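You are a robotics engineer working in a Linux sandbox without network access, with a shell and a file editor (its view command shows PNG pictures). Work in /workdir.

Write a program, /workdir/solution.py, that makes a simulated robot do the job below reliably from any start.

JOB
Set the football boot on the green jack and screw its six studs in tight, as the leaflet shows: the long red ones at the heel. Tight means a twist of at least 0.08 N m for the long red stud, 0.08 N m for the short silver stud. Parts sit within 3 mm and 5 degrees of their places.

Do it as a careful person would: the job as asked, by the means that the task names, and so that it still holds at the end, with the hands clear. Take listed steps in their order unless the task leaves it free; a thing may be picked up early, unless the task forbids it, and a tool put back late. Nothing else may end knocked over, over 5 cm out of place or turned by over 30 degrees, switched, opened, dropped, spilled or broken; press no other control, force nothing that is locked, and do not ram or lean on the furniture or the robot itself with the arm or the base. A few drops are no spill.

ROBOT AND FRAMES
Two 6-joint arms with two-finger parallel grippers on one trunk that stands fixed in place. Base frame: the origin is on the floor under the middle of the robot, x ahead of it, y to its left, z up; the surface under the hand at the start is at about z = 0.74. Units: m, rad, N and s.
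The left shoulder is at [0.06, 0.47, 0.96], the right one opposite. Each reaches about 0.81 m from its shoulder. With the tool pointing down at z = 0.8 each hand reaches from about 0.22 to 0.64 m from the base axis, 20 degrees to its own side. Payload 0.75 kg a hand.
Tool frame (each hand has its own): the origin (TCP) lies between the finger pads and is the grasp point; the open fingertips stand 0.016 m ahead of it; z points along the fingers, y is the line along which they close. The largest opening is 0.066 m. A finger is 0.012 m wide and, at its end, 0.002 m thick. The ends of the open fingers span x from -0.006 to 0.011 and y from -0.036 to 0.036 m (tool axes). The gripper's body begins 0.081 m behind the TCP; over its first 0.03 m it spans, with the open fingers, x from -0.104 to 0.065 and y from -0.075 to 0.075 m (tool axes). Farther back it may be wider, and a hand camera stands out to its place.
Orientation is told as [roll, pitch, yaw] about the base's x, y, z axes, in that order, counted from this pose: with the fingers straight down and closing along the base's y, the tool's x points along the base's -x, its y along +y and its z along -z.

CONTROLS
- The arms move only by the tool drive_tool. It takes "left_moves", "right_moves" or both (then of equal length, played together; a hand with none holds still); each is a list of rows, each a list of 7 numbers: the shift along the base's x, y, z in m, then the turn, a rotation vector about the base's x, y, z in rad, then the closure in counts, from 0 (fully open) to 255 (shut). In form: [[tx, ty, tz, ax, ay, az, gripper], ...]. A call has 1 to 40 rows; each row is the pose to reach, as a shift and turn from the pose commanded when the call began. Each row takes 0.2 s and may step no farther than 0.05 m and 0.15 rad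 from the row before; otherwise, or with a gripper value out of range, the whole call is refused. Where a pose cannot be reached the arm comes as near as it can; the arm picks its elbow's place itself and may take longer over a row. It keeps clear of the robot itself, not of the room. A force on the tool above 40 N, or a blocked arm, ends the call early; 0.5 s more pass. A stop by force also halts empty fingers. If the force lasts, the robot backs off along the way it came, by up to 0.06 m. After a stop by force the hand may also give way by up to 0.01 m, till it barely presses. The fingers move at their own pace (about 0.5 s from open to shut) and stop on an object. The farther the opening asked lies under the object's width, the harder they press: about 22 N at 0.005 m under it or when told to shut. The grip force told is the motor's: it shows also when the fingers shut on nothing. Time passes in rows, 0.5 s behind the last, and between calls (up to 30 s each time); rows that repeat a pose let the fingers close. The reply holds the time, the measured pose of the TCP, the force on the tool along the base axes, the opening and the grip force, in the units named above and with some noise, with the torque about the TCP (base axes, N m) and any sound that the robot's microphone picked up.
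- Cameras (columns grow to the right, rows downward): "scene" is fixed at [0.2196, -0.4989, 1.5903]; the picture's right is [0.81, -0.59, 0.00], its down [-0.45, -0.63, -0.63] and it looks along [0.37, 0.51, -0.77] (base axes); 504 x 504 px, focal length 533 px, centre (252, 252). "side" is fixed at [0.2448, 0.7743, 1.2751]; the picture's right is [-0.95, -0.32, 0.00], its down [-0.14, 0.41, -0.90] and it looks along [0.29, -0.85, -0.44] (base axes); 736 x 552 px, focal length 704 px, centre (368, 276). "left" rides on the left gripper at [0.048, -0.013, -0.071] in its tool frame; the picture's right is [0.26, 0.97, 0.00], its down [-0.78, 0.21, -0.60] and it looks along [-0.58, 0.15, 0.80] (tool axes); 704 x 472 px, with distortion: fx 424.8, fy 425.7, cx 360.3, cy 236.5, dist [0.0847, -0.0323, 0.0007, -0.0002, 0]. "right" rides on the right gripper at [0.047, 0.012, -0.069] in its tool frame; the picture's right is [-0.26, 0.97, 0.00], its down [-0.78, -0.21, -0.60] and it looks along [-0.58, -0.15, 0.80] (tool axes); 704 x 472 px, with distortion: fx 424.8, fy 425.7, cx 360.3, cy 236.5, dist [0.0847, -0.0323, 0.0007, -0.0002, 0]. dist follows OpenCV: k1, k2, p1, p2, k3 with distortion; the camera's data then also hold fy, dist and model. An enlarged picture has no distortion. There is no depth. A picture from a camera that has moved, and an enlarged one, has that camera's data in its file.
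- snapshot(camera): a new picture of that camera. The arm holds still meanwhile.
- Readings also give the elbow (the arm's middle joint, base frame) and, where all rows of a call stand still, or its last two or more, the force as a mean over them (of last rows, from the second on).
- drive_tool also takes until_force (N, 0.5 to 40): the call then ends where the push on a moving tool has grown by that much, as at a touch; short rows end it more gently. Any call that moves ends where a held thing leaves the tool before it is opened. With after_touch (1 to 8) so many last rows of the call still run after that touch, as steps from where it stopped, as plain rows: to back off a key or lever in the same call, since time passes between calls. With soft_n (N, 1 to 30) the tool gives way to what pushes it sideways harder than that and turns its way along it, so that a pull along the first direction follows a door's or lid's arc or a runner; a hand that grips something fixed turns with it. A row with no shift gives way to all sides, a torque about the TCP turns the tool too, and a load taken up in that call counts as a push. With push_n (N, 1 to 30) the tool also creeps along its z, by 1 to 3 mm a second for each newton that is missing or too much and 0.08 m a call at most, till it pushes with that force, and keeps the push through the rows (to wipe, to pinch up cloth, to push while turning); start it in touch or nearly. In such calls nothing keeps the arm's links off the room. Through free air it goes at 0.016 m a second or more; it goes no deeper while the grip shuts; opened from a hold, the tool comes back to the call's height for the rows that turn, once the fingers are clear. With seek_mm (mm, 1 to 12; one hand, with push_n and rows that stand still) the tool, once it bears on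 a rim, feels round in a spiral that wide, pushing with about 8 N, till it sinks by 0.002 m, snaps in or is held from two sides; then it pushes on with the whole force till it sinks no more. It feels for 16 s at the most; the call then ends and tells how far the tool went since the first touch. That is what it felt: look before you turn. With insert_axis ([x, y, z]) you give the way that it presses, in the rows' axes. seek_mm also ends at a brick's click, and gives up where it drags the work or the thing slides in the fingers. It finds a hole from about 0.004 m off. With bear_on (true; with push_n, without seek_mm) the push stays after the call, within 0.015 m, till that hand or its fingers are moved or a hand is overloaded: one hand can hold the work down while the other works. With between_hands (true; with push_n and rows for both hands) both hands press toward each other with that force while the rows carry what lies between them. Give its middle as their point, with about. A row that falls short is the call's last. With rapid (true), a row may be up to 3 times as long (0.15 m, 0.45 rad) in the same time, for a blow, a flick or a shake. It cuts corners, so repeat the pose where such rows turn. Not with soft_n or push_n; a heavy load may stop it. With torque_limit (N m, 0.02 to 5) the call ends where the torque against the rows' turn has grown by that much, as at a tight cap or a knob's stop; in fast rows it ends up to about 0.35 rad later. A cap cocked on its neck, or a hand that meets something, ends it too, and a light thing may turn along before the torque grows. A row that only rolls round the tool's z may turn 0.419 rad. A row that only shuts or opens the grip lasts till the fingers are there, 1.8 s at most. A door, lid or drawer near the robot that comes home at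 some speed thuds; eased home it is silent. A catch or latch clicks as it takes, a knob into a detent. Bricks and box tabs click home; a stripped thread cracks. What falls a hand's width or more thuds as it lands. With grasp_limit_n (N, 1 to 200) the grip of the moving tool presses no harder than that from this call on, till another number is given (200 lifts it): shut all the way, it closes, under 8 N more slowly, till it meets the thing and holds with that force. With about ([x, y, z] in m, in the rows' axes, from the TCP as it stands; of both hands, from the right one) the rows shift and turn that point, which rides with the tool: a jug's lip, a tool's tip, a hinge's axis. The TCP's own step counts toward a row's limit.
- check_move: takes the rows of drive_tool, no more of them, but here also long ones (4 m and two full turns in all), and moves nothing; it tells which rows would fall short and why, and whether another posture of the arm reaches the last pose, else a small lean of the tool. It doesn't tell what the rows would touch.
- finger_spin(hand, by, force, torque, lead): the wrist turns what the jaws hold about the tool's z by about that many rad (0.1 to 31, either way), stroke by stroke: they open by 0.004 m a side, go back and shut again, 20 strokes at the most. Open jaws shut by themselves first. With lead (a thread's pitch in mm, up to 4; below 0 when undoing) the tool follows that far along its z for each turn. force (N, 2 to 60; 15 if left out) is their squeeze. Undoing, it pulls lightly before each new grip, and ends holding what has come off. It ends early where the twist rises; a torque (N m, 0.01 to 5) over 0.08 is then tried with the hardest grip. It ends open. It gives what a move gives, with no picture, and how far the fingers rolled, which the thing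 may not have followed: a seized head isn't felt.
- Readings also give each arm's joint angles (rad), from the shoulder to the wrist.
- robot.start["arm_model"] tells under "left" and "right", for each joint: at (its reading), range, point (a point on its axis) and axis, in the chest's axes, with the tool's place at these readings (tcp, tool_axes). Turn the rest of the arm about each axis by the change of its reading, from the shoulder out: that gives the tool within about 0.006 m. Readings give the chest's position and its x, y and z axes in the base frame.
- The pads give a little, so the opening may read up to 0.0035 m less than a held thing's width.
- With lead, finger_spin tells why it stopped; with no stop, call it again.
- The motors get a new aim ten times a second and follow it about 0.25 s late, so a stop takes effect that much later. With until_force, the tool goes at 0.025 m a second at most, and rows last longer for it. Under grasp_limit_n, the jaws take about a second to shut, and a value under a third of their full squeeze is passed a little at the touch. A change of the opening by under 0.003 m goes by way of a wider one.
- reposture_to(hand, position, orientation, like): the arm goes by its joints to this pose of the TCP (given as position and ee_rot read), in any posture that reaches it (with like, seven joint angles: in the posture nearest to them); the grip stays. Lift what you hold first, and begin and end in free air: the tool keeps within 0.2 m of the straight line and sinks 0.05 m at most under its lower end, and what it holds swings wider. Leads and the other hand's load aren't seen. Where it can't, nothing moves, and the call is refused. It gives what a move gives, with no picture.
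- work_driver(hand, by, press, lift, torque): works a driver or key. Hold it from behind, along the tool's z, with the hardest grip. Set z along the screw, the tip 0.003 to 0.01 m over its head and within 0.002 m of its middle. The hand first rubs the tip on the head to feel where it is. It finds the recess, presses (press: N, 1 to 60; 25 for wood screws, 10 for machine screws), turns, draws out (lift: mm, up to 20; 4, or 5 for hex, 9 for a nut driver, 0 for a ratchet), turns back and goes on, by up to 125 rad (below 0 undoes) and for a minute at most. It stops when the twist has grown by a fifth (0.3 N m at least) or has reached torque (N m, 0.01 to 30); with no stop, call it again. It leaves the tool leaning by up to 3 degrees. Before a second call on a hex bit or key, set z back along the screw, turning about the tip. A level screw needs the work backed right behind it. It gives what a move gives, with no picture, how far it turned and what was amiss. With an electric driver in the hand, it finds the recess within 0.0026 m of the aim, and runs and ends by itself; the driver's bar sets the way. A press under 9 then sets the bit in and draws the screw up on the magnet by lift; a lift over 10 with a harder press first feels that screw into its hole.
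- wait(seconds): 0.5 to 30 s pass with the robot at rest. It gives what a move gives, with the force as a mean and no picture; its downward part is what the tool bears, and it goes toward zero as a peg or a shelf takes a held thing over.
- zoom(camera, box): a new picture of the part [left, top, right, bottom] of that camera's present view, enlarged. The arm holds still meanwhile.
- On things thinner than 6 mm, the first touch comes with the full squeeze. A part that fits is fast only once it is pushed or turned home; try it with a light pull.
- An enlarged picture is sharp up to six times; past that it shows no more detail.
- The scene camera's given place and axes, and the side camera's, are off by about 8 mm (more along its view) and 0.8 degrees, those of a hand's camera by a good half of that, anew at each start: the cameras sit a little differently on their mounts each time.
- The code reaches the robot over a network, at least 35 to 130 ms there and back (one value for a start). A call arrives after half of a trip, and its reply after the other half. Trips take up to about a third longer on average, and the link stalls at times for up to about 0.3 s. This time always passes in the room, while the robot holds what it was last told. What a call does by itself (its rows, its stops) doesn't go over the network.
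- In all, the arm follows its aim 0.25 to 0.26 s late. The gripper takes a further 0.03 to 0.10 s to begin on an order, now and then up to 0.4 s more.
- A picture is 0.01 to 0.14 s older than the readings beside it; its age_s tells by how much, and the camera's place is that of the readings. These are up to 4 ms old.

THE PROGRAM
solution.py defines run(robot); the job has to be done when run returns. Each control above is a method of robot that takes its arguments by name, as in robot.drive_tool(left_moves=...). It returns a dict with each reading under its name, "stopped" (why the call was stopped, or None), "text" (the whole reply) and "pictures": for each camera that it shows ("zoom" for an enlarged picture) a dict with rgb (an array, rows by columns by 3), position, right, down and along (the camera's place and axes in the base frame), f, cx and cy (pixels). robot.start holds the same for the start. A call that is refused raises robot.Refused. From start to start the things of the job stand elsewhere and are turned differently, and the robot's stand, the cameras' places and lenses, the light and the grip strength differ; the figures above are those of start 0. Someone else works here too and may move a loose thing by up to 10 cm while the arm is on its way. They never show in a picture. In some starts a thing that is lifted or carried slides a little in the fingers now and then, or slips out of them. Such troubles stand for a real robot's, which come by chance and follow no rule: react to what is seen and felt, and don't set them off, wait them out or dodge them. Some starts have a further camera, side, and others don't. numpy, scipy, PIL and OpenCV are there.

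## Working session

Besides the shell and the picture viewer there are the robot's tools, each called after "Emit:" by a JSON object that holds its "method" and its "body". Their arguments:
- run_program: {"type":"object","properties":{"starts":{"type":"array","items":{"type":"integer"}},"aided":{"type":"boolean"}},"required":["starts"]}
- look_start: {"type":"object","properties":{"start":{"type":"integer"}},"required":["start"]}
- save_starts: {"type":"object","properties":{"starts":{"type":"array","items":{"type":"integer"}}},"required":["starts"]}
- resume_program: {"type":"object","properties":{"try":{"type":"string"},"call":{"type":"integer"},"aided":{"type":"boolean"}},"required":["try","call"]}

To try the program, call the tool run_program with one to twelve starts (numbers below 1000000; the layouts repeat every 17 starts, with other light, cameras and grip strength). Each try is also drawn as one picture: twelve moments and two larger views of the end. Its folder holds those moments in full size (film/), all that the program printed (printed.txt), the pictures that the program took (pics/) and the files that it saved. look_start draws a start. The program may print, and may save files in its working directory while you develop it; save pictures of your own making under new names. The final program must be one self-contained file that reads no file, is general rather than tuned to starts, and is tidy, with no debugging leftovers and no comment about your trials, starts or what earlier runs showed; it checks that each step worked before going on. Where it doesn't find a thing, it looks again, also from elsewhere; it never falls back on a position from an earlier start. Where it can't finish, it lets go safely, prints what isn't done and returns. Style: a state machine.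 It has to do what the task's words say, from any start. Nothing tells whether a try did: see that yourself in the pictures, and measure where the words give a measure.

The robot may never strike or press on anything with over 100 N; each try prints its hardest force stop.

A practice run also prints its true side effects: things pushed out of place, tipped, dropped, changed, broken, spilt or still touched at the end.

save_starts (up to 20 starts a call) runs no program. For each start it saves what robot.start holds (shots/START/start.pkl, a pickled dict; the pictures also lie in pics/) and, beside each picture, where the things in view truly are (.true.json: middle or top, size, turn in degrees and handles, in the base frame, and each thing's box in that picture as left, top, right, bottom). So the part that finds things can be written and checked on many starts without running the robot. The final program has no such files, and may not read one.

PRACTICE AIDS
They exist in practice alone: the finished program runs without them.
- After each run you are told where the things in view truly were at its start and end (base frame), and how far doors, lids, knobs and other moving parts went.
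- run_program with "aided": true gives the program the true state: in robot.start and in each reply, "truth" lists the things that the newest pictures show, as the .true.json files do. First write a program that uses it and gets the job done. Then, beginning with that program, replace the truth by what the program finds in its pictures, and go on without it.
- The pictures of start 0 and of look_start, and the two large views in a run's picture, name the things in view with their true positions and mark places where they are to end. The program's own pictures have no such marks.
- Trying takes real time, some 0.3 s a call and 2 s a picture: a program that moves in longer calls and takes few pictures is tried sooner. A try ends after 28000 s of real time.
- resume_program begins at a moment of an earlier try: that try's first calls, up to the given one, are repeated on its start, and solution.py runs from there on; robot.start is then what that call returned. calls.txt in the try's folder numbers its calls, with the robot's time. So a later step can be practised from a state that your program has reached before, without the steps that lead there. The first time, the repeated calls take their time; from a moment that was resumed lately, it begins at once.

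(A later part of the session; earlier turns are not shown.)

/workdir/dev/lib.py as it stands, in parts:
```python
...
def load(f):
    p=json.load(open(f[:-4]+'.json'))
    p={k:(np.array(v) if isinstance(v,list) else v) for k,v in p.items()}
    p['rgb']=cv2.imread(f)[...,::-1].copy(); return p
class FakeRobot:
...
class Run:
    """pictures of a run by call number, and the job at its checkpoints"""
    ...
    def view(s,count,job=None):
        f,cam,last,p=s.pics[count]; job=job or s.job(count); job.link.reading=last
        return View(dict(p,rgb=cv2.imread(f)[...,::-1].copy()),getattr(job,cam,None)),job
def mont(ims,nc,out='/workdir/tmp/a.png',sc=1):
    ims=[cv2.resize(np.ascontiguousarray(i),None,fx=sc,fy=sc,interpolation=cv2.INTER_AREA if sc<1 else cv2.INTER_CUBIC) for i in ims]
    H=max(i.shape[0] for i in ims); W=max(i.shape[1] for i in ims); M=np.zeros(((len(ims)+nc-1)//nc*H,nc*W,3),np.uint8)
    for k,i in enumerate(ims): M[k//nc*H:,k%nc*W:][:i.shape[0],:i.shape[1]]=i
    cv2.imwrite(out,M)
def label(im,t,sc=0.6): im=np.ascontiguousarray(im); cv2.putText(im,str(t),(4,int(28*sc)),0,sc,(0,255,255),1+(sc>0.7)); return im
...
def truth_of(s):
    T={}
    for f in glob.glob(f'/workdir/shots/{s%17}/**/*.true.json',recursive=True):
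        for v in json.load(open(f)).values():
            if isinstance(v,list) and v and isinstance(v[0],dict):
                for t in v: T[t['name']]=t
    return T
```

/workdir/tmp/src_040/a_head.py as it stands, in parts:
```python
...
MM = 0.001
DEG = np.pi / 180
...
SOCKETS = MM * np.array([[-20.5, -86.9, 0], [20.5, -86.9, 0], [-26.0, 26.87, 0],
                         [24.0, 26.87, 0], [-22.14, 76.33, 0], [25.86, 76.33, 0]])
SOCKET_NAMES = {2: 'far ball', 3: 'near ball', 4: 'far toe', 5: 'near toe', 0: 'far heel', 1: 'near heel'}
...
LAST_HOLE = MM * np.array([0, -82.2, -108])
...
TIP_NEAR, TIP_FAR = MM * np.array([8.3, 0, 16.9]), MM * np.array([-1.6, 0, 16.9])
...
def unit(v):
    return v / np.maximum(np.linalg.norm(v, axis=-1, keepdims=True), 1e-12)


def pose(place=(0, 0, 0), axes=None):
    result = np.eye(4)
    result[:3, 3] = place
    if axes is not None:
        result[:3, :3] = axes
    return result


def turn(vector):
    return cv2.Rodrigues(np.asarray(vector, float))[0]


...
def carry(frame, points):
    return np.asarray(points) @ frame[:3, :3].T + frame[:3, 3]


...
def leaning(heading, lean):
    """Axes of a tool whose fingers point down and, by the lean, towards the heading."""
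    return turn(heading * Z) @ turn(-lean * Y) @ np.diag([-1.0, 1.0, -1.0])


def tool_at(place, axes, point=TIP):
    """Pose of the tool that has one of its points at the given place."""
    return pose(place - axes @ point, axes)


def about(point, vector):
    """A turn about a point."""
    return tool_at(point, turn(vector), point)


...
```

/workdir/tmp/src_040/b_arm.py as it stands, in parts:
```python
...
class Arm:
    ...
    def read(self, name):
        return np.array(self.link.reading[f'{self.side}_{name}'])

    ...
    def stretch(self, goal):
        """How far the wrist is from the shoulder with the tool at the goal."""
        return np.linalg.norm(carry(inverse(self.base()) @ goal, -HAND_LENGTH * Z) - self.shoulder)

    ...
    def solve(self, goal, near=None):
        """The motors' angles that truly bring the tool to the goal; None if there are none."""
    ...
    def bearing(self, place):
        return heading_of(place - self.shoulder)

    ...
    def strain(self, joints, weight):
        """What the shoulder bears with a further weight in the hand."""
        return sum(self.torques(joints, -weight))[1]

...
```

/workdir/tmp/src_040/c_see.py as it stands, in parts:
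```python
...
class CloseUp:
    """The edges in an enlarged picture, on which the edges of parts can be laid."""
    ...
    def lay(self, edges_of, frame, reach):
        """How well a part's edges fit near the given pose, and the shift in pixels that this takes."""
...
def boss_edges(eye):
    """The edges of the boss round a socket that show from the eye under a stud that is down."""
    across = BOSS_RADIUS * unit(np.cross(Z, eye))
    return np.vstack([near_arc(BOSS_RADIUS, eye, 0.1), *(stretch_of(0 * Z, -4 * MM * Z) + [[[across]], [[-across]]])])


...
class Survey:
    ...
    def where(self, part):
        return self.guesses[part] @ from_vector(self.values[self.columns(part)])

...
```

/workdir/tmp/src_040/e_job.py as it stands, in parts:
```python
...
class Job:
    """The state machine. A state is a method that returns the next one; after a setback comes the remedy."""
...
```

View /workdir/runs/040_start14/film.png

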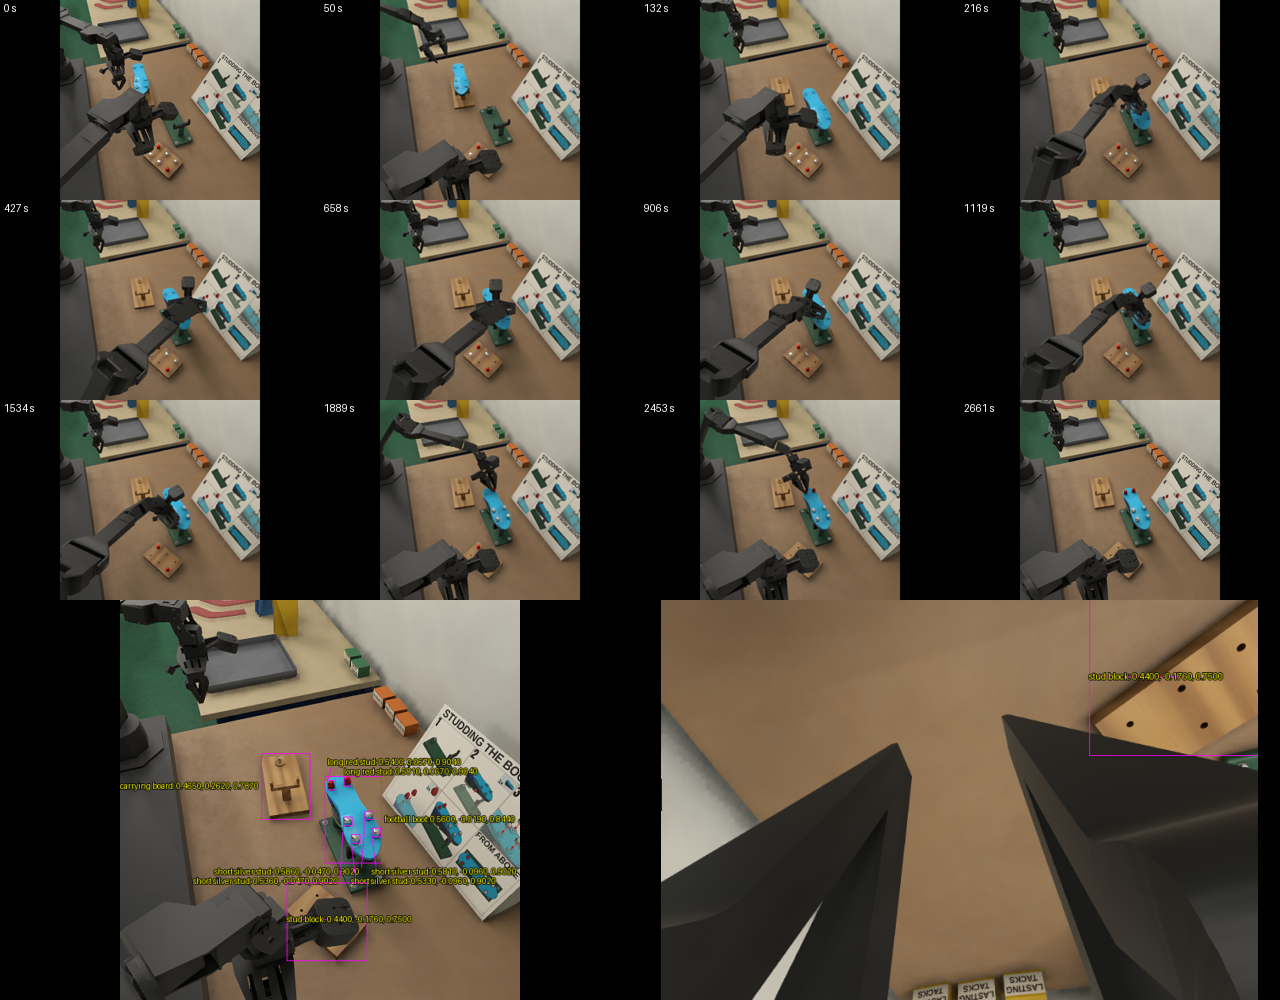

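```bash
cd /workdir && sed -E 's/ +/ /g' runs/040_start18/notes.txt | sed -n 455,476p | cut -c1-260; echo; sed -E 's/ +/ /g' runs/040_start7/notes.txt | sed -n 425,470p | cut -c1-260; echo;  sed -E 's/ +/ /g' runs/040_start7/notes.txt | sed -n 14,70p | cut -c1-220
```

```text
813 1871s detail boot left score 0.39 surprise 2.1 [-0.4 -0.73]
814 1874s arrived [0.57 0.5 0.83] allowance [0.45 0.4 0.66]
815 1874s detail boot left score 0.41 surprise 1.5 [ 0. -0.57]
816 1878s arrived [-0.22 0.25 0.69] allowance [0.28 0.6 1.21]
817 1878s socket 0.46 [ 0. -0.4]
817 1878s stud [0.4] [ 0. 0. -0. 0.01]
817 1878s height [ 0. -0.06 4.3 ] expected 4.20 off [ 0. -0.4]
817 1878s ===== pass_stud_on
820 1883s ===== carry_stud
825 1898s arrived [ 0.75 -0.43 0.63] allowance [0.88 0.26 1.72]
825 1898s ===== set_stud
827 1898s socket 0.49 [ 0.24 -0.16]
827 1898s socket 0.50 [ 0.48 -0.4 ]
827 1898s stud [0.37 0.25] [ 0. 1. 0. 0. 0.04 -0.03]
827 1898s tip [-0.39 0.28 6.06] tilt [ 0.03 -0.17] in hand [ 4.67 -0.09 4.42]
828 1902s arrived [ 0.11 -0.18 0.42] allowance [0.97 0.11 2.05]
831 1904s socket 0.14 [-3.23 0.97]
831 1904s SETBACK the stud is not seen over its socket
831 1904s [(' boot', 0.56, -0.02, 0.844, 177.0, 5), ('board', 0.607, 0.273, 0.787, 166.0, 0)]
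831 1904s [('e', 0.58, 0.065, 0.909, -99.0, 1), ('s', 0.583, -0.099, 0.9, -177.0, 5), ('s', 0.54, -0.047, 0.904, -171.0, 5), ('s', 0.535, -0.096, 0.904, -174.0, 5), ('s', 0.589, -0.049, 0.9, -174.0, 5)]
831 1904s ===== recover_stud
835 1919s ===== carry_stud

769 1740s step 14.8 [ 0.15 -0.15 -0.03] 33.2
770 1742s step 14.8 [-0.02 0.12 -0.03] 33.9
771 1743s step 14.8 [ 0.3 -0.04 0.04] 33.7
772 1745s step 14.8 [ 0.23 -0.07 0.13] 32.6
775 1751s grip 0.47 [-0.03 -0.44 -1.04] gap 14.8
776 1753s step 14.8 [0.1 0.15 0.13] 32.7
777 1755s step 14.8 [ 0.14 -0.08 -0.02] 32.9
778 1756s step 15.9 [ 0.24 -0.05 0.3 ] 32.6
779 1758s ===== level_boot
781 1764s arrived [-0.47 1.3 0.28] allowance [-0.29 0.76 2.27]
782 1767s arrived [-1.08 1.36 -0.02] allowance [-0.83 1.44 2.26]
783 1770s arrived [-1.19 -0.26 -0.54] allowance [-1.43 1.31 1.99]
784 1774s arrived [ 0.76 -1.64 -0.55] allowance [-1.05 0.49 1.72]
787 1777s socket 0.36 [-1.39 -6.3 ]
787 1777s stud [0.28] [ 0. 1. 0.09 -0.05]
787 1777s height [-0.86 0.45 -0.76] expected 0.00 off [-1.37 -6.21]
787 1777s [(' boot', 0.56, -0.02, 0.844, 178.0, 4), ('board', 0.613, 0.259, 0.787, -167.0, 0)]
787 1777s [('s', 0.588, -0.049, 0.9, -174.0, 4), ('s', 0.539, -0.047, 0.903, -171.0, 4), ('s', 0.535, -0.096, 0.903, -175.0, 4), ('s', 0.583, -0.098, 0.9, -176.0, 4)]
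789 1784s ===== choose_stud
789 1784s ===== find_block
791 1787s sight block right 4 surprise 3.8 misfit 0.12 [ 0.52 -1.72 0.03 0.03 0.02 9.9 ]
791 1787s ===== reach_for_stud
791 1787s grasp [1.96 4. 1.26]
794 1794s detail block right score 0.48 surprise 1.1 [ 0.16 -0.4 ]
795 1798s arrived [-1.57 2.06 -2.42] allowance [-2.3 2.14 -0.22]
796 1801s arrived [ 1.47 -0.03 0.7 ] allowance [-1.57 2.12 0.13]
797 1804s arrived [-0.5 0.26 -0.27] allowance [-1.82 2.26 -0.01]
798 1804s detail block right score 0.44 surprise 0.9 [-0.32 -0.08]
799 1807s arrived [ 0.33 -0.32 0.14] allowance [-1.56 2. 0.11]
802 1814s ===== carry_stud
807 1831s arrived [ 1.77 -1.7 -0.31] allowance [-0.14 0.64 -0.14]
808 1834s arrived [-0.45 0.27 -0.38] allowance [-0.36 0.78 -0.33]
808 1834s ===== set_stud
810 1834s socket 0.18 [2.24 5.37]
810 1834s SETBACK the stud is not seen over its socket
810 1834s [(' boot', 0.56, -0.02, 0.844, 178.0, 4), ('board', 0.613, 0.259, 0.787, -167.0, 0)]
810 1834s [('e', 0.54, 0.066, 0.918, -100.0, 1), ('s', 0.588, -0.049, 0.9, -174.0, 4), ('s', 0.539, -0.047, 0.903, -171.0, 4), ('s', 0.535, -0.096, 0.903, -175.0, 4), ('s', 0.583, -0.098, 0.9, -176.0, 4)]
810 1834s ===== recover_stud
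814 1847s ===== carry_stud
819 1864s arrived [ 1.38 -0.72 0.83] allowance [0.74 0.2 0.33]
819 1864s ===== set_stud
821 1864s socket 0.20 [1.43 4.93]
821 1864s SETBACK the stud is not seen over its socket
821 1864s [(' boot', 0.56, -0.02, 0.844, 178.0, 4), ('board', 0.613, 0.259, 0.787, -167.0, 0)]
821 1864s [('e', 0.538, 0.067, 0.916, -100.0, 0), ('s', 0.588, -0.049, 0.9, -174.0, 4), ('s', 0.539, -0.047, 0.903, -171.0, 4), ('s', 0.535, -0.096, 0.903, -175.0, 4), ('s', 0.583, -0.098, 0.9, -176.0, 4)]
821 1864s ===== recover_stud

30 48s sight boot left 12 surprise 1.7 misfit 0.38 [ 0.22 0.37 -0.4 0.39 0.39 -0.91]
32 51s sight boot left 12 surprise 1.4 misfit 0.22 [ 0.7 -0.28 -0.36 -0.97 0.62 0.68]
32 51s ===== reach_for_boot
34 53s sight boot left 8 surprise 0.9 misfit 0.13 [ 0.21 0.14 -0.06 0.2 0.41 -0.78]
36 55s sight boot left 8 surprise 1.4 misfit 1.74 [ 0.04 -0.35 -0.03 0.34 0.46 -1. ]
39 61s ===== lift_boot
41 66s ===== carry_boot
42 70s ===== watch_boot
44 73s jack right [73] 74 [ 0.29 -0.12 -0.21 0.12 -0.51 0.29]
45 73s held boot 5 misfit 0.30
45 73s boot in jack [ 11.72 -9.51 215.43 12.78 77.03 46.45] hole-pin [ 7.16 -8.23 38.37] tip in boot [ -5.57 -13.33 -21.76]
47 76s held boot 5 misfit 0.59
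47 76s boot in jack [ 1.45 -2.63 191.09 19.39 44.92 0.68] hole-pin [-3.38 -0.52 13.42] tip in boot [ -5.31 -13.16 -21.44]
47 76s ===== align_boot
48 78s nudge [-3.39 -1.55 -7.41] step [ 0. 0. 26.08 27.43 -18.36 -19.34] short [ 0.12 -2.75 11.39 8.28 -5.25 -2.77]
49 80s nudge [-1.94 -0.35 -1.88] step [2.18 0. 4.86 0. 0. 0. ] short [-1.88 0.52 3.95 5.67 -0.85 -3.51]
50 80s held boot 5 misfit 0.44
50 80s boot in jack [ 4.57 -0.88 185.46 23.3 42.36 -2.96] hole-pin [-0.28 1.66 7.47] tip in boot [ -5.48 -13.16 -21.5 ]
50 80s ===== feel_for_pin
52 86s held boot 5 misfit 0.50
52 86s boot in jack [ 3.26 -1.22 171.43 -63.88 77.32 27.92] hole-pin [-2.48 -8.03 0.92] tip in boot [ -5.47 -13.1 -22.16]
52 86s SETBACK the pin does not enter the last
52 86s [(' boot', 0.562, -0.014, 0.856, -178.0, 6), ('board', 0.613, 0.259, 0.787, -167.0, 0)]
52 86s []
52 86s ===== recover_boot
52 86s ===== watch_boot
54 88s jack right [58] 60 [ 0.01 -0.15 -0.17 0.53 -1. -1.32]
55 88s held boot 6 misfit 1.52
55 88s boot in jack [ 3.15 -1.06 171.08 -66.24 77.57 29.56] hole-pin [-2.47 -8.11 0.78] tip in boot [ -5.31 -13.42 -21.75]
55 88s ===== align_boot
56 91s nudge [-2.41 -9.12 5.23] step [ -8.29 -0. -8.55 79.53 24.27 -55.02] short [ 3.14 2.28 3.46 4.16 -2.75 4.87]
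57 92s nudge [-2.8 -1.58 -3.07] step [ 5.07 -0. 9.04 0. -9.6 7.24] short [ 1.19 -1.29 -0.56 -7.18 -2.67 9.25]
58 92s held boot 6 misfit 1.17
58 92s boot in jack [ 6.85 2.44 179.34 -18.87 64.75 3.78] hole-pin [0.23 0.4 4.93] tip in boot [ -5.31 -13.01 -21.18]
58 92s ===== feel_for_pin
60 98s held boot 6 misfit 0.86
60 98s boot in jack [ 8.09 1.77 168. -11.93 69.87 10.86] hole-pin [ 1.49 0.45 -6.98] tip in boot [ -5.3 -13.33 -21.5 ]
60 98s ===== lower_boot
62 103s held boot 6 misfit 1.63
62 103s boot in jack [ 4.17 0.39 159.15 -2.79 60.24 29.19] hole-pin [ 0.07 0.03 -16.69] tip in boot [ -5.01 -13.13 -21.38]
65 109s ===== check_boot
68 117s sight boot left 12 surprise 0.1 misfit 0.27 [-0.45 -0.01 0.67 -0.2 2.69 2.39]
68 117s jack left [48] 54 [-0.2 0.13 -0.2 1.12 0.47 -0.14]
70 119s boot not seen 4
70 119s jack left [1] 1 [-0.3 -0.08 0.17 -0.06 0.8 0.41]
70 119s jack not seen
73 128s sight boot right 12 surprise 1.0 misfit 0.29 [ 0.48 0.24 -0.14 0.22 0.22 0.66]
73 128s jack right [49] 60 [ 0.06 -0.26 0.05 -0.37 -0.15 0.07]
75 130s sight boot right 12 surprise 1.6 misfit 0.19 [ 0.51 0.33 -0.01 0.97 0.06 -0.66]
75 130s jack right [0] 1 [-0.2 0.04 0.11 0.01 0.55 -0.28]
75 130s jack not seen
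75 130s seated 3 [-0.06 0.25 0.83 -0.68 2.38 2.71] jack [ 558.17 -19.64 739.27 -3.86 -1.38 -3136.47]
75 130s [(' boot', 0.561, -0.019, 0.844, -180.0, 0), ('board', 0.613, 0.259, 0.787, -167.0, 0)]
75 130s ===== choose_stud
75 130s ===== find_block
81 141s spot block 6 [ 0.52 -0.32 0.76 0. 0. -1.35]
83 144s sight block right 12 surprise 0.5 misfit 0.38 [-0.08 0.17 0.61 -0.16 0.01 -9.35]
```

```bash
cd /workdir && sed -n '/^class CloseUp/,/^class Survey/p' src/c_see.py
```

```text
class CloseUp:
    """The edges in an enlarged picture, on which the edges of parts can be laid."""

    def __init__(self, view):
        self.view, self.camera = view, view.camera()
        self.offset = np.zeros(2)
        shade = np.sqrt(cv2.GaussianBlur(view.rgb, (0, 0), 1.0) + 8)
        slope = (cv2.Sobel(shade, cv2.CV_32F, 1, 0) + 1j * cv2.Sobel(shade, cv2.CV_32F, 0, 1)) / 8
        power = (np.abs(slope) ** 2).sum(2)
        # Each pixel's edge as a complex number: twice its angle, and a size that levels off at 1.
        field = -(slope ** 2).sum(2) / (ndimage.maximum_filter(power, 5) + 6 * np.median(power) + 0.002)
        self.field = ndimage.gaussian_filter(field, 1.5)

    def pixels(self, points):
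        return self.view.lens.pixels(carry(inverse(self.camera), points)) + self.offset

    def slope(self, point):
        """Pixels per metre that the point moves along each axis."""
        return (self.pixels(point + MM * np.eye(3)) - self.pixels(point)).T / MM

    def lay(self, edges_of, frame, reach):
        """How well a part's edges fit near the given pose, and the shift in pixels that this takes."""
        ends = self.pixels(carry(frame, edges_of(carry(inverse(frame), self.camera[:3, 3]))))
        along = (ends[:, 1] - ends[:, 0]) @ [1, 1j]
        margin = int(reach * np.linalg.norm(self.slope(frame[:3, 3])[0]))
        padded = np.pad(self.field, margin)
        score = np.zeros((2 * margin + 1,) * 2)
        for (column, row), way in zip(ends.mean(1).astype(int), along.conj() ** 2 / np.abs(along)):
            if 0 <= row < self.field.shape[0] and 0 <= column < self.field.shape[1]:
                score += (way * padded[row:row + len(score), column:column + len(score)]).real
        best = np.unravel_index(score.argmax(), score.shape)
        return score.max() / np.abs(along).sum(), np.array(best[::-1]) - margin


def arc(points, keep=True):
    """The edges of a closed line that are to be kept."""
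    return np.stack([points, np.roll(points, -1, 0)], 1)[keep & np.ones(len(points), bool)]


def stretch_of(start, end, count=10):
    return arc(np.linspace(start, end, count + 1))[:-1]


def near_arc(radius, eye, reach):
    return arc(ring(radius, 0, 48), ring(1, 0, 48) @ unit(eye * [1, 1, 0]) > -reach)


def boss_edges(eye):
    """The edges of the boss round a socket that show from the eye under a stud that is down."""
    across = BOSS_RADIUS * unit(np.cross(Z, eye))
    return np.vstack([near_arc(BOSS_RADIUS, eye, 0.1), *(stretch_of(0 * Z, -4 * MM * Z) + [[[across]], [[-across]]])])


def socket_edges(eye):
    """The edges of a socket that show from the eye under a stud that is not yet screwed in."""
    return np.vstack([near_arc(SOCKET_BORE, eye, 0.3), near_arc(SOCKET_RING, eye, 0.3), boss_edges(eye)[::2]])


def stud_edges(eye):
    """The edges of a stud's hexagon, and of its shank, that face the eye."""
    corners, toward, edges = hexagon(0), unit(eye * [1, 1, 0]), []
    facing = (corners + np.roll(corners, -1, 0)) @ toward > 0.15 * FLATS
    for k, corner in enumerate(corners):
        if facing[k]:
            edges += [stretch_of(corner, corners[(k + 1) % 6]) + height * Z for height in (0, HEX_HEIGHT)]
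        if facing[k] or facing[k - 1]:
            edges.append(stretch_of(corner, corner + HEX_HEIGHT * Z))
    hidden = FLATS / 2 * eye[2] / (eye @ toward)
    if hidden < 0.7 * SHANK_LENGTH:
        edges += [stretch_of(-hidden * Z, -0.8 * SHANK_LENGTH * Z) + side * SHANK_RADIUS * np.cross(Z, toward)
                  for side in (1, -1)]
    return np.vstack(edges)


# The search for a held stud: about which axis, by how many degrees, and how many mm far.
HELD_STUD_TURNS = ((X, range(-12, 13, 4), 5), (Y, range(-4, 5, 2), 1.5), (Z, range(-6, 7, 3), 1.5), (X, range(-2, 3), 1))


def stud_at_socket(close_ups, socket, stud, edges_of=socket_edges, turns=HELD_STUD_TURNS):
    """A stud's pose, measured from the socket that shows beside it; None if either does not show."""
    for close_up in close_ups:
        score, close_up.offset = close_up.lay(edges_of, socket, 9 * MM)
        note('socket %.2f' % score, close_up.offset / np.linalg.norm(close_up.slope(socket[:3, 3])[0]) * 1000)  # dbg
        if score < 0.2:
            return None
    for axis, angles, reach in turns:
        poses = [stud @ pose(axes=turn(angle * DEG * axis)) for angle in angles]
        fits = [[close_up.lay(stud_edges, frame, reach * MM) for close_up in close_ups] for frame in poses]
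        best = np.argmax([sum(score for score, _ in fit) - 0.001 * abs(angle) for fit, angle in zip(fits, angles)])
        scores, shifts = zip(*fits[best])
        slopes = [close_up.slope(stud[:3, 3]) for close_up in close_ups] + [100 * np.eye(3)[:2]]
        shifts = [*shifts, 100 * (socket - stud)[:2, 3]]
        stud = pose(np.linalg.lstsq(np.vstack(slopes), np.hstack(shifts), rcond=None)[0]) @ poses[best]
    note('stud', np.array(scores), np.hstack(shifts))  # dbg
    return stud if min(scores) > 0.17 else None


def stud_in_socket(close_up, socket, height):
    """The pose of a stud that stands about so high in a socket, turned any way; None if none shows."""
    turns = (Z, range(-30, 30, 6), 4), (Z, (-3, 0, 3), 1)
    stud = stud_at_socket([close_up], socket, socket @ pose(height * Z), boss_edges, turns)
    return stud if stud is not None and np.linalg.norm((stud - socket)[:2, 3]) < MM else None


# ---------------------------------------------------------------- survey

class Survey:
```

```bash
cd /workdir
grep -h SOUND runs/040*/notes.txt | cut -d' ' -f3- | sort | uniq -c | head; grep -c STOPPED runs/040*/notes.txt; cat dev/lib.py dev/show.py dev/ed.py; python - <<'E'
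import sys; sys.path.insert(0,'dev')
exec(open('dev/lib.py').read())
for t in truth_of(5) if isinstance(truth_of(5),list) else truth_of(5).items(): print(t)
E
```

```text
runs/040_start11/notes.txt:0
runs/040_start14/notes.txt:0
runs/040_start18/notes.txt:0
runs/040_start2/notes.txt:0
runs/040_start21/notes.txt:0
runs/040_start7/notes.txt:0
import glob,json,pickle,sys,os,time
for _f in sorted(glob.glob('/workdir/src/*.py')): exec(compile(open(_f).read(),_f,'exec'))
np.set_printoptions(precision=2,suppress=True,linewidth=200)
def load(f):
    p=json.load(open(f[:-4]+'.json'))
    p={k:(np.array(v) if isinstance(v,list) else v) for k,v in p.items()}
    p['rgb']=cv2.imread(f)[...,::-1].copy(); return p
class FakeRobot:
    class Refused(Exception): pass
    def __init__(s,start): s.start=start
import io,zlib
def note(*a): print(*a)
def draw(*a): pass
overlay=ts=tb=st=draw
def checkpoint(*a): pass
def peek(*a,**k): pass
class _U(pickle.Unpickler):
    def persistent_load(s,i): return None if i in('robot','none') else globals()[i[6:]]
class Run:
    """pictures of a run by call number, and the job at its checkpoints"""
    def __init__(s,name):
        s.d='/workdir/runs/'+name; s.log=pickle.load(open(s.d+'/log.pkl','rb')); s.cps=pickle.load(open(s.d+'/cps.pkl','rb'))
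        files=sorted([f for f in glob.glob(s.d+'/pics/*.png')],key=lambda f:int(os.path.basename(f).split('_')[0]))
        s.pics={}; last=s.log[0][2]; items=[]
        for n,k,r in s.log[1:]:
            if 'left_position' in r: last=r
            for c in r['pictures']: items.append((r['count'],c,k.get('camera'),last,r))
        for f,(count,c,cam,last,r) in zip(files[-len(items):],items): s.pics[count]=(f,cam,last,r['pictures'][c])
    def job(s,count=10**9,after=False):
        c=[c for c in s.cps if c[0]>=count][:1] if after else [c for c in s.cps if c[0]<=count]
        return _U(io.BytesIO(zlib.decompress((c or s.cps)[-1][2]))).load()[0]
    def view(s,count,job=None):
        f,cam,last,p=s.pics[count]; job=job or s.job(count); job.link.reading=last
        return View(dict(p,rgb=cv2.imread(f)[...,::-1].copy()),getattr(job,cam,None)),job
def mont(ims,nc,out='/workdir/tmp/a.png',sc=1):
    ims=[cv2.resize(np.ascontiguousarray(i),None,fx=sc,fy=sc,interpolation=cv2.INTER_AREA if sc<1 else cv2.INTER_CUBIC) for i in ims]
    H=max(i.shape[0] for i in ims); W=max(i.shape[1] for i in ims); M=np.zeros(((len(ims)+nc-1)//nc*H,nc*W,3),np.uint8)
    for k,i in enumerate(ims): M[k//nc*H:,k%nc*W:][:i.shape[0],:i.shape[1]]=i
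    cv2.imwrite(out,M)
def label(im,t,sc=0.6): im=np.ascontiguousarray(im); cv2.putText(im,str(t),(4,int(28*sc)),0,sc,(0,255,255),1+(sc>0.7)); return im
def gravity(arm,joints):
    frame, points, axes = arm.chain(joints)
    weights = ((2, 11.8, (points[1] + points[2]) / 2), (3, 9.8, (points[2] + points[4]) / 2), (4, 3.9, points[4]), (6, 9.8, carry(frame, [-0.008, 0, -0.11])))
    torque = np.zeros(6)
    for count, weight, centre in weights: torque[:count] -= weight * np.cross(axes[:count], centre - points[:count])[:, 2]
    return torque
def moves(R):
    """(count, arm, q before, commanded joint path, q after, reply) for every drive_tool"""
    job=R.job(0,True); job.link.reading=R.log[0][2]; out=[]
    for n,k,r in R.log[1:]:
        if 'refused' in r: continue
        if n=='reposture_to': getattr(job,k['hand']).commanded=pose(k['position'],leaning(k['orientation'][2],0))
        if n=='snapshot' and k['camera'] in('left','right'):
            a=getattr(job,k['camera']); p=r['pictures'][a.side]; T=pose(p['position'],np.array([p['right'],p['down'],p['along']]).T)@inverse(from_vector(MOUNTS[a.side]))
            a.reading_offset=(a.reading_offset+T[:3,3]-a.read('position'))/2
        if n=='drive_tool':
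            for a in (job.left,job.right):
                if a.side+'_moves' in k:
                    q0=a.joints(); C=[pose(a.commanded[:3,3]+w[:3],turn(w[3:6])@a.commanded[:3,:3]) for w in k[a.side+'_moves']]
                    qc=[q0]
                    for c in [a.commanded]+C:
                        x=a.unchain(c,qc[-1]); qc.append(qc[-1] if x is None else x)
                    job.link.reading=r; a.commanded=a.read_pose() if r['stopped'] else C[-1]
                    out.append((r['count'],a,q0,np.array(qc[1:]),a.joints(),r))
        if 'left_position' in r: job.link.reading=r
    return out
def refresh(blob):
    job,cams=_U(io.BytesIO(zlib.decompress(blob))).load(); new=Job(FakeRobot(pickle.load(open('/workdir/shots/0/start.pkl','rb'))))
    job.link.robot=new.link.robot
    for a,b in ((job,new),(job.left,new.left),(job.right,new.right),(job.bench,new.bench),(job.bench.survey,new.bench.survey),(job.link,new.link)):
        for k,v in b.__dict__.items(): a.__dict__.setdefault(k,v)
    class P(pickle.Pickler):
        def persistent_id(s,o):
            if isinstance(o,FakeRobot): return 'robot'
            if isinstance(o,type) and globals().get(o.__name__) is o and o.__module__==Job.__module__: return 'class '+o.__name__
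    b=io.BytesIO(); P(b).dump((job,cams)); return zlib.compress(b.getvalue())
def truth_of(s):
    T={}
    for f in glob.glob(f'/workdir/shots/{s%17}/**/*.true.json',recursive=True):
        for v in json.load(open(f)).values():
            if isinstance(v,list) and v and isinstance(v[0],dict):
                for t in v: T[t['name']]=t
    return T
"""show.py RUN ncols scale [from-to | counts...] [cam=NAME]: montage of a run's pictures by call number -> tmp/a.png"""
exec(open('/workdir/dev/lib.py').read())
R=Run(sys.argv[1]); sel=[]; cam=[a[4:] for a in sys.argv[4:] if a.startswith('cam=')]; sc=float(sys.argv[3])
for a in [a for a in sys.argv[4:] if '=' not in a] or ['0-99999']:
    lo,hi=(a+'-'+a).split('-')[:2]; sel+=[c for c in R.pics if int(lo)<=c<=int(hi) and (not cam or R.pics[c][1] in cam)]
def fit(i): k=sc*472/i.shape[0]; return cv2.resize(i,None,fx=k,fy=k,interpolation=cv2.INTER_AREA)
mont([label(fit(cv2.imread(R.pics[c][0])),f'{c} {R.pics[c][1]}',0.5) for c in sel],int(sys.argv[2])); print(sel)
import re
def swap(path, name, new):
    """replace def/class `name` (any indentation) by new text"""
    path='/workdir/src/'+path
    s=open(path).read(); ms=list(re.finditer(r'^( *)(def|class) '+name+r'\b',s,re.M)); assert len(ms)==1,(name,len(ms)); m=ms[0]; ind=len(m.group(1))
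    lines=s[m.start():].splitlines(True); n=1; last=1
    while n<len(lines) and (not lines[n].strip() or len(lines[n])-len(lines[n].lstrip())>ind):
        n+=1
        if lines[n-1].strip(): last=n
    if new.strip(): open(path,'w').write(s[:m.start()]+new.strip('\n')+'\n'+''.join(lines[last:]))
    else: open(path,'w').write(s[:m.start()]+''.join(lines[n:]))
def rep(path,a,b,count=1):
    path='/workdir/src/'+path; s=open(path).read(); assert s.count(a)==count,(a,s.count(a)); open(path,'w').write(s.replace(a,b))
('football boot', {'name': 'football boot', 'centre': [0.602, 0.336, 0.816], 'size': [0.079, 0.245, 0.108], 'yaw': -164.0, 'tilt': 0, 'foot_top_z': [0.762, 0.87], 'box': [374, 270, 624, 376]})
('long red stud', {'name': 'long red stud', 'centre': [0.552, -0.228, 0.767], 'size': [0.016, 0.018, 0.022], 'yaw': -124.0, 'tilt': 0, 'foot_top_z': [0.755, 0.778]})
('short silver stud', {'name': 'short silver stud', 'centre': [0.497, -0.311, 0.764], 'size': [0.016, 0.018, 0.017], 'yaw': -124.0, 'tilt': 0, 'foot_top_z': [0.755, 0.773]})
('stud block', {'name': 'stud block', 'centre': [0.504, -0.255, 0.75], 'size': [0.15, 0.096, 0.02], 'yaw': -124.0, 'tilt': 0, 'foot_top_z': [0.74, 0.76]})
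```

```bash
cd /workdir && cat > tmp/roll.py <<'E'
exec(open('dev/lib.py').read())
ROLL_AXIS = unit(np.array([0, 158., 98.]))
def rolled(boot, roll): return boot @ about(LAST_HOLE, roll * ROLL_AXIS)
def sole_edges(eye): return np.vstack([boss_edges(eye - socket) + socket for socket in SOCKETS])
ims=[]
for name in ('040_start7','040_start14','040_start2'):
    R=Run(name); c0=[c[0] for c in R.cps if c[1]=='check_boot'][0]; c1=[c[0] for c in R.cps if c[1]=='choose_stud'][0]
    for c in R.pics:
        if c0<c<=c1:
            v,job=R.view(c,R.job(c1)); C=CloseUp(v); rolls=np.arange(-7,7.1,1)
            t=time.time(); f=[C.lay(sole_edges,rolled(job.bench.where('boot'),r*DEG),2*MM) for r in rolls]
            print(name,c,v.arm.side,np.array([x[0] for x in f]),'%.2f'%(time.time()-t)); ims.append(label(v.rgb.astype(np.uint8)[...,::-1],c))
mont(ims[:8],4,sc=0.5)
E
python tmp/roll.py
```

```text
040_start7 68 left [0.07 0.08 0.12 0.16 0.19 0.23 0.27 0.29 0.25 0.23 0.23 0.23 0.23 0.2  0.16] 0.06
040_start7 70 left [0.09 0.11 0.1  0.14 0.16 0.2  0.25 0.31 0.26 0.22 0.24 0.21 0.2  0.16 0.14] 0.05
040_start7 73 right [0.12 0.14 0.15 0.2  0.24 0.29 0.35 0.37 0.35 0.31 0.28 0.29 0.28 0.24 0.23] 0.05
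040_start7 75 right [0.1  0.11 0.12 0.12 0.17 0.25 0.33 0.39 0.34 0.25 0.24 0.26 0.22 0.21 0.18] 0.05
040_start14 62 left [0.1  0.1  0.15 0.19 0.22 0.26 0.31 0.33 0.3  0.27 0.28 0.28 0.27 0.24 0.19] 0.04
040_start14 64 left [0.08 0.11 0.09 0.15 0.18 0.22 0.29 0.37 0.27 0.24 0.27 0.3  0.28 0.26 0.19] 0.05
040_start14 67 right [0.09 0.12 0.12 0.14 0.18 0.23 0.28 0.31 0.28 0.23 0.22 0.24 0.23 0.22 0.2 ] 0.04
040_start14 69 right [0.09 0.11 0.13 0.13 0.17 0.22 0.29 0.33 0.28 0.2  0.2  0.21 0.2  0.17 0.14] 0.04
040_start2 64 left [0.09 0.09 0.14 0.18 0.2  0.24 0.29 0.31 0.28 0.27 0.27 0.25 0.22 0.19 0.18] 0.04
040_start2 66 left [0.09 0.12 0.1  0.15 0.17 0.2  0.28 0.36 0.25 0.24 0.26 0.27 0.27 0.24 0.18] 0.05
040_start2 69 right [0.1  0.12 0.13 0.15 0.19 0.24 0.29 0.31 0.29 0.24 0.25 0.25 0.24 0.22 0.2 ] 0.05
040_start2 71 right [0.1  0.12 0.13 0.14 0.18 0.24 0.31 0.34 0.29 0.21 0.23 0.24 0.22 0.18 0.16] 0.04
```

View /workdir/tmp/a.png

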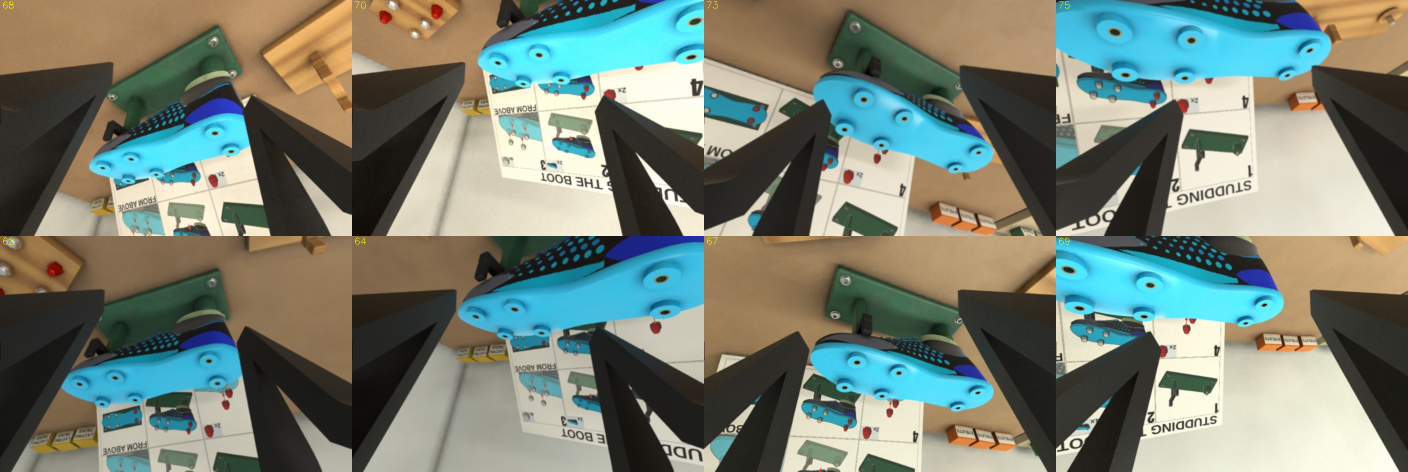

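```bash
cd /workdir && cat > tmp/l5.py <<'E'
exec(open('dev/lib.py').read())
job=Job(FakeRobot(pickle.load(open('shots/5/start.pkl','rb'))))
print(job.right.shoulder,job.left.shoulder)
for s in (22,39,0,1): 
    j=Job(FakeRobot(pickle.load(open(f'shots/{s}/start.pkl','rb')))); print(s,j.right.shoulder*1000,j.left.shoulder*1000)
for jack in ((.56,-.02),(.605,.02)):
  boot=pose([*jack,.898],turn(np.pi*Z))
  for arm,socks in ((job.right,(2,3,4,5,1)),(job.left,(0,1,3,2))):
    for k in socks:
        p=carry(boot,SOCKETS[k])+4*MM*Z; out=[]
        for lean in (42,48,54,58,62,66):
            S=[];G=[];Q=[]
            for h in (-30,0,30):
                g=tool_at(p,leaning(arm.bearing(p)+h*DEG,lean*DEG),TIP_NEAR); S.append(arm.stretch(g)); q=arm.solve(g)
                if q is not None: G.append(arm.strain(q,0)); Q.append(q[4])
            out.append('%d: %.0f/%.0f G%.1f'%(lean,min(S)*1000,max(S)*1000,max(G+[0])))
        print(jack,arm.side,SOCKET_NAMES[k],' | '.join(out))
E
python tmp/l5.py
```

```text
[ 0.06 -0.47  0.96] [0.06 0.47 0.96]
22 [  60.19 -469.78  960.  ] [ 59.81 470.22 960.  ]
39 [  60.  -470.1  960. ] [ 60.  469.9 960. ]
0 [  59.9 -469.8  960.2] [ 59.9 470.2 960.2]
1 [  60.  -470.   959.9] [ 60.  470.  959.9]
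(0.56, -0.02) right far ball 42: 547/569 G13.8 | 48: 528/554 G13.5 | 54: 510/539 G13.2 | 58: 500/531 G13.1 | 62: 490/524 G13.0 | 66: 482/517 G12.9
(0.56, -0.02) right near ball 42: 510/532 G12.7 | 48: 490/516 G12.5 | 54: 472/502 G12.3 | 58: 462/494 G12.1 | 62: 452/486 G12.1 | 66: 444/480 G12.0
(0.56, -0.02) right far toe 42: 515/537 G12.9 | 48: 495/522 G12.6 | 54: 477/507 G12.4 | 58: 467/499 G12.3 | 62: 457/491 G12.2 | 66: 449/485 G12.1
(0.56, -0.02) right near toe 42: 477/500 G11.9 | 48: 458/484 G11.6 | 54: 440/470 G11.4 | 58: 429/461 G11.3 | 62: 419/454 G11.2 | 66: 411/447 G11.2
(0.56, -0.02) right near heel 42: 591/613 G14.5 | 48: 572/597 G14.1 | 54: 554/583 G14.4 | 58: 544/575 G14.2 | 62: 535/567 G14.1 | 66: 526/561 G14.0
(0.56, -0.02) left far heel 42: 531/553 G13.3 | 48: 511/538 G13.0 | 54: 494/523 G12.8 | 58: 483/515 G12.7 | 62: 474/507 G12.6 | 66: 465/501 G12.5
(0.56, -0.02) left near heel 42: 500/522 G12.5 | 48: 480/507 G12.2 | 54: 462/492 G12.0 | 58: 452/484 G11.9 | 62: 442/476 G11.8 | 66: 433/470 G11.7
(0.56, -0.02) left near ball 42: 574/597 G14.5 | 48: 555/581 G14.2 | 54: 538/567 G14.0 | 58: 527/558 G13.8 | 62: 518/551 G13.7 | 66: 509/544 G13.6
(0.56, -0.02) left far ball 42: 608/631 G0.0 | 48: 589/615 G14.6 | 54: 572/601 G14.3 | 58: 562/592 G14.7 | 62: 552/585 G14.6 | 66: 544/578 G14.5
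(0.605, 0.02) right far ball 42: 606/628 G0.0 | 48: 587/612 G14.5 | 54: 570/598 G14.2 | 58: 559/590 G14.6 | 62: 550/583 G14.5 | 66: 542/576 G14.4
(0.605, 0.02) right near ball 42: 569/591 G14.4 | 48: 549/575 G14.1 | 54: 532/561 G13.8 | 58: 521/553 G13.7 | 62: 512/545 G13.6 | 66: 504/539 G13.5
(0.605, 0.02) right far toe 42: 573/596 G14.5 | 48: 554/580 G14.2 | 54: 537/566 G13.9 | 58: 526/557 G13.8 | 62: 517/550 G13.7 | 66: 509/543 G13.6
(0.605, 0.02) right near toe 42: 536/558 G13.5 | 48: 517/543 G13.2 | 54: 499/528 G12.9 | 58: 488/520 G12.8 | 62: 479/512 G12.7 | 66: 470/506 G12.6
(0.605, 0.02) right near heel 42: 650/672 G0.0 | 48: 631/656 G0.0 | 54: 614/642 G0.0 | 58: 603/634 G0.0 | 62: 594/626 G15.0 | 66: 586/620 G14.9
(0.605, 0.02) left far heel 42: 544/567 G13.7 | 48: 525/551 G13.4 | 54: 507/537 G13.2 | 58: 497/528 G13.0 | 62: 487/521 G12.9 | 66: 479/514 G12.9
(0.605, 0.02) left near heel 42: 511/534 G12.8 | 48: 491/518 G12.5 | 54: 474/503 G12.3 | 58: 463/495 G12.2 | 62: 453/487 G12.1 | 66: 445/481 G12.0
(0.605, 0.02) left near ball 42: 578/600 G14.1 | 48: 559/584 G14.3 | 54: 541/570 G14.0 | 58: 531/562 G13.9 | 62: 521/554 G13.8 | 66: 513/548 G13.7
(0.605, 0.02) left far ball 42: 615/637 G0.0 | 48: 596/621 G14.8 | 54: 578/607 G14.4 | 58: 568/599 G14.2 | 62: 559/591 G14.7 | 66: 551/585 G14.6
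```

```bash
cd /workdir && for s in 18 14 21 2 7 11; do echo "## $s"; grep -h " tip \[" runs/040_start$s/notes.txt | sed -E 's/ +/ /g; s/\[ /[/g' | awk '{$2="";print}' | sed -E 's/([0-9]\.[0-9])[0-9]/\1/g; s/tilt //; s/in hand //; s/ tip//' | paste - - ; done
```

```text
## 18
40  swivelled 8 [607.5 290.1 847. ] F [13.7 0.1 0.3] M [0.0 -0.1 -0.4] gap 0.007 29.7 cmd-q [0.2 -34.3 0.7 10.0 -2.5 29.6]	93  [0.5 -1.3 7.6] [0.1 0.8] [4.2 0.1 4.7]
99  [-0.0 -0.0 -0.8] [0.1 0.7] [4.2 0.3 4.8]	271  [1.6 -0.3 6.4 ] [0.4 1.1] [5.4 -1.3 5.4]
275  [0.0 0. -0.8] [0.1 0.1] [5.6 -1.1 5.2]	449  [3.0 -0.0 6.8] [0.2 0.8] [3.9 -1.0 6.1]
454  [-0.0 -0.2 -0.8] [0.5 0.9] [4.0 -0.1 5.6]	622  [2.2 0.2 7.1] [0.6 1.1] [4.2 -1.5 5.4]
626  [0.0 0.0 -0.8] [-0.0 -0.1] [5.0 -0.4 4.8]	799  [0.2 -0.0 4.3 ] [0.7 0.8] [7.5 -0.4 6.6]
805  [0.1 0.0 -0.7] [-0.1 -0.1] [7.4 -0.1 6.8]	827  [-0.3 0.2 6.0] [0.0 -0.1] [4.6 -0.0 4.4]
## 14
97  [0.3 0.2 5.8] [-0.0 0. ] [4.8 0.0 5.4]	103  [-0.0 -0.1 -0.8] [-0.1 0.8] [5.2 -0.4 5.6]
272  [1.3 0.2 7.3] [-0.1 0.0] [5.2 -0.3 6.2]	276  [0.1 -0.0 -0.8] [-0.0 0.0] [4.7 0.2 5.9 ]
445  [3.0 0.3 8.0] [-0.0 0.2] [3.8 -0.9 5.8]	449  [0.2 -0.1 -0.7] [-1.8 0.7] [3.9 -0.3 6.3]
619  [1.0 -0.4 5.9] [0.2 0.9] [6.3 -0.3 6.7]	623  [0.1 -0.0 -0.8] [0.0 0.1] [4.9 0.4 5.8]
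793  [0.2 1.8 4.7] [0.4 1.1] [6.8 -0.9 6.6]	800  [0.0 0.0 -0.7] [-0.1 0.1] [6.7 -0.5 6.6]
823  [0.9 -0.6 6.6] [-0.2 -0.0] [4.1 -0.5 4.8]	828  [0.0 0.0 -0.7] [-0.1 0.0] [4.9 -0.7 4.1]
1000  [0.3 -1.6 6.2] [-0.1 0.2] [7.1 -0.0 4.7]	1007  [0.1 -0.1 -0.8] [0.2 0.2] [7.3 0.2 4.8]
## 21
101  [0.5 1.4 7.9] [0.1 0.0] [4.1 -0.0 6.6]	105  [0.0 0.0 -0.8 ] [-0.1 -0.2] [4.0 0.4 6.7]
277  [1.7 0.4 8.0] [-0.3 -0.8] [3.4 -0.8 6.2]	281  [-0.1 0.1 -0.7] [-0.2 -0.1] [4.1 -0.6 5.8]
449  [1.9 0.1 6.8] [-0.0 -0.0] [4.2 -1.0 5.1]	453  [-0.0 0.0 -0.7] [-0.1 -0.1] [4.1 -0.7 5.0]
622  [0.8 0.4 7.1] [-0.0 0.1 ] [5.0 -0.3 6.2]	626  [-0.0 0.0 -0.8] [-0.2 0.0] [3.8 -0.4 5.6]
797  [0.7 1. 8.1] [-0.9 -0.8] [4.7 0.0 5.8]	801  [-0.0 -0.0 -0.8] [0.4 0.2] [5.0 -0.0 5.4]
826  [0.8 -0.2 6.9] [-0.8 0.3] [3.9 -0.2 4.9 ]	830  [-0.0 -0.1 -0.7] [0.1 0.0] [3.9 -0.0 4.9]
1000  [-0.0 0.1 7.5] [-0.3 -0.4] [6.1 0.2 4.8]	1006  [-0. -0.0 -0.8] [0.3 0.2] [6.5 0.3 4.3 ]
## 2
97  [1.0 -0.2 5.7] [0.5 1.0] [4.1 -0.2 5.4]	101  [0.1 0.0 -0.8] [-0.0 -0.1] [4.4 0.0 5.6]
268  [0.4 -0.7 4.9] [0.0 0.1] [5.7 0.4 6.0]	272  [0.0 0.0 -0.9] [0.3 0.0] [5.3 0.2 5.6]
439  [2.4 0.7 7.4] [-0.0 0.1] [4.0 -1.0 6.2]	445  [-0.0 -0.1 -0.8] [0.2 0.7] [4.0 -0.7 6.2]
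616  [1.5 0.4 7.1] [0.3 0.3] [5.2 -0.3 4.6]	620  [0.0 0.0 -0.8] [0.0 -0.0] [5.5 -0.3 4.6]
791  [0.8 0.1 5.7] [0.8 0.7] [4.9 -0.8 3.9]	795  [-0.0 -0. -0.8 ] [0.0 -0.1] [4.9 -0.3 3.8]
817  [0.5 -0.7 6.5] [-1.1 0.3] [4.1 -0.2 5.5]	821  [0.0 0.1 -0.8] [-0.2 0.2] [4.4 -0.0 5.6]
989  [-0.7 0.7 7.6] [0.3 -0.2] [5.8 0.1 3.5]	994  [0.3 0.1 -0.8] [0.1 -0.2] [5.7 0.1 3.9]
## 7
104  [0.3 -0.1 6.8] [-0.1 0.1] [3.9 0.0 5.6]	110  [-0.0 -0.0 -0.8 ] [-0.1 -0.1] [3.9 0.2 5.4]
278  [1.7 -0.7 7.4] [-0.2 0.0] [5.2 -0.4 6.1]	284  [-0. -0.0 -0.8] [0.2 0.0] [5.1 -0.0 5.3]
456  [1.2 -0.2 5.2] [0.1 0.8] [4.9 -1.2 5.3]	462  [-0.0 -0.0 -0.7] [-0.1 0. ] [4.7 -0.9 5.6]
633  [-0.5 -0.1 2.2 ] [-0.8 -1.9] [9.1 -0.6 7.7 ]	637  [-0.0 -0.2 -0.8] [0.3 0.8] [9.0 -0.0 7.0]
## 11
96  [0.8 0.7 6.4] [-0.0 -0.0] [4.6 0.0 6.1]	100  [0.0 0.0 -0.8] [0.1 -0.0] [4.4 0.3 5.9]
268  [2.0 -0.5 7.4] [-0.2 -0.1 ] [3.7 -1.2 5.5 ]	273  [-0.0 -0.1 -0.8] [0.1 0.5] [4.0 -1.0 5.6]
442  [1.3 1.2 7.8] [0.4 0.8] [3.8 -1.3 5.2]	446  [-0.0 -0.2 -0.8] [0.4 0.7] [4.4 -1.2 5.2]
617  [1.3 -1.3 5.1] [0.5 1.1 ] [5.1 -0.8 5.7]	621  [0.1 -0.2 -0.8] [0.5 1.1] [4.3 -0.8 5.4]
790  [0.4 1.4 6.7] [0.2 0.0] [4.4 -0.6 5.7]	796  [0.0 0.0 -0.7] [-0.0 0.0] [4.9 -0.2 5.6]
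820  [0.1 -0.0 8.0] [-0.0 0.2] [3.3 0.5 4.6]	824  [-0.0 -0.0 -0.7] [-0.4 0.2] [3.6 0.0 4.7]
992  [2.2 -0.6 7.8 ] [0.1 0.0] [5.2 -0.4 4.9]	997  [0.1 -0.1 -0.8] [0.2 -0.0] [5.6 0.6 5.1]
```

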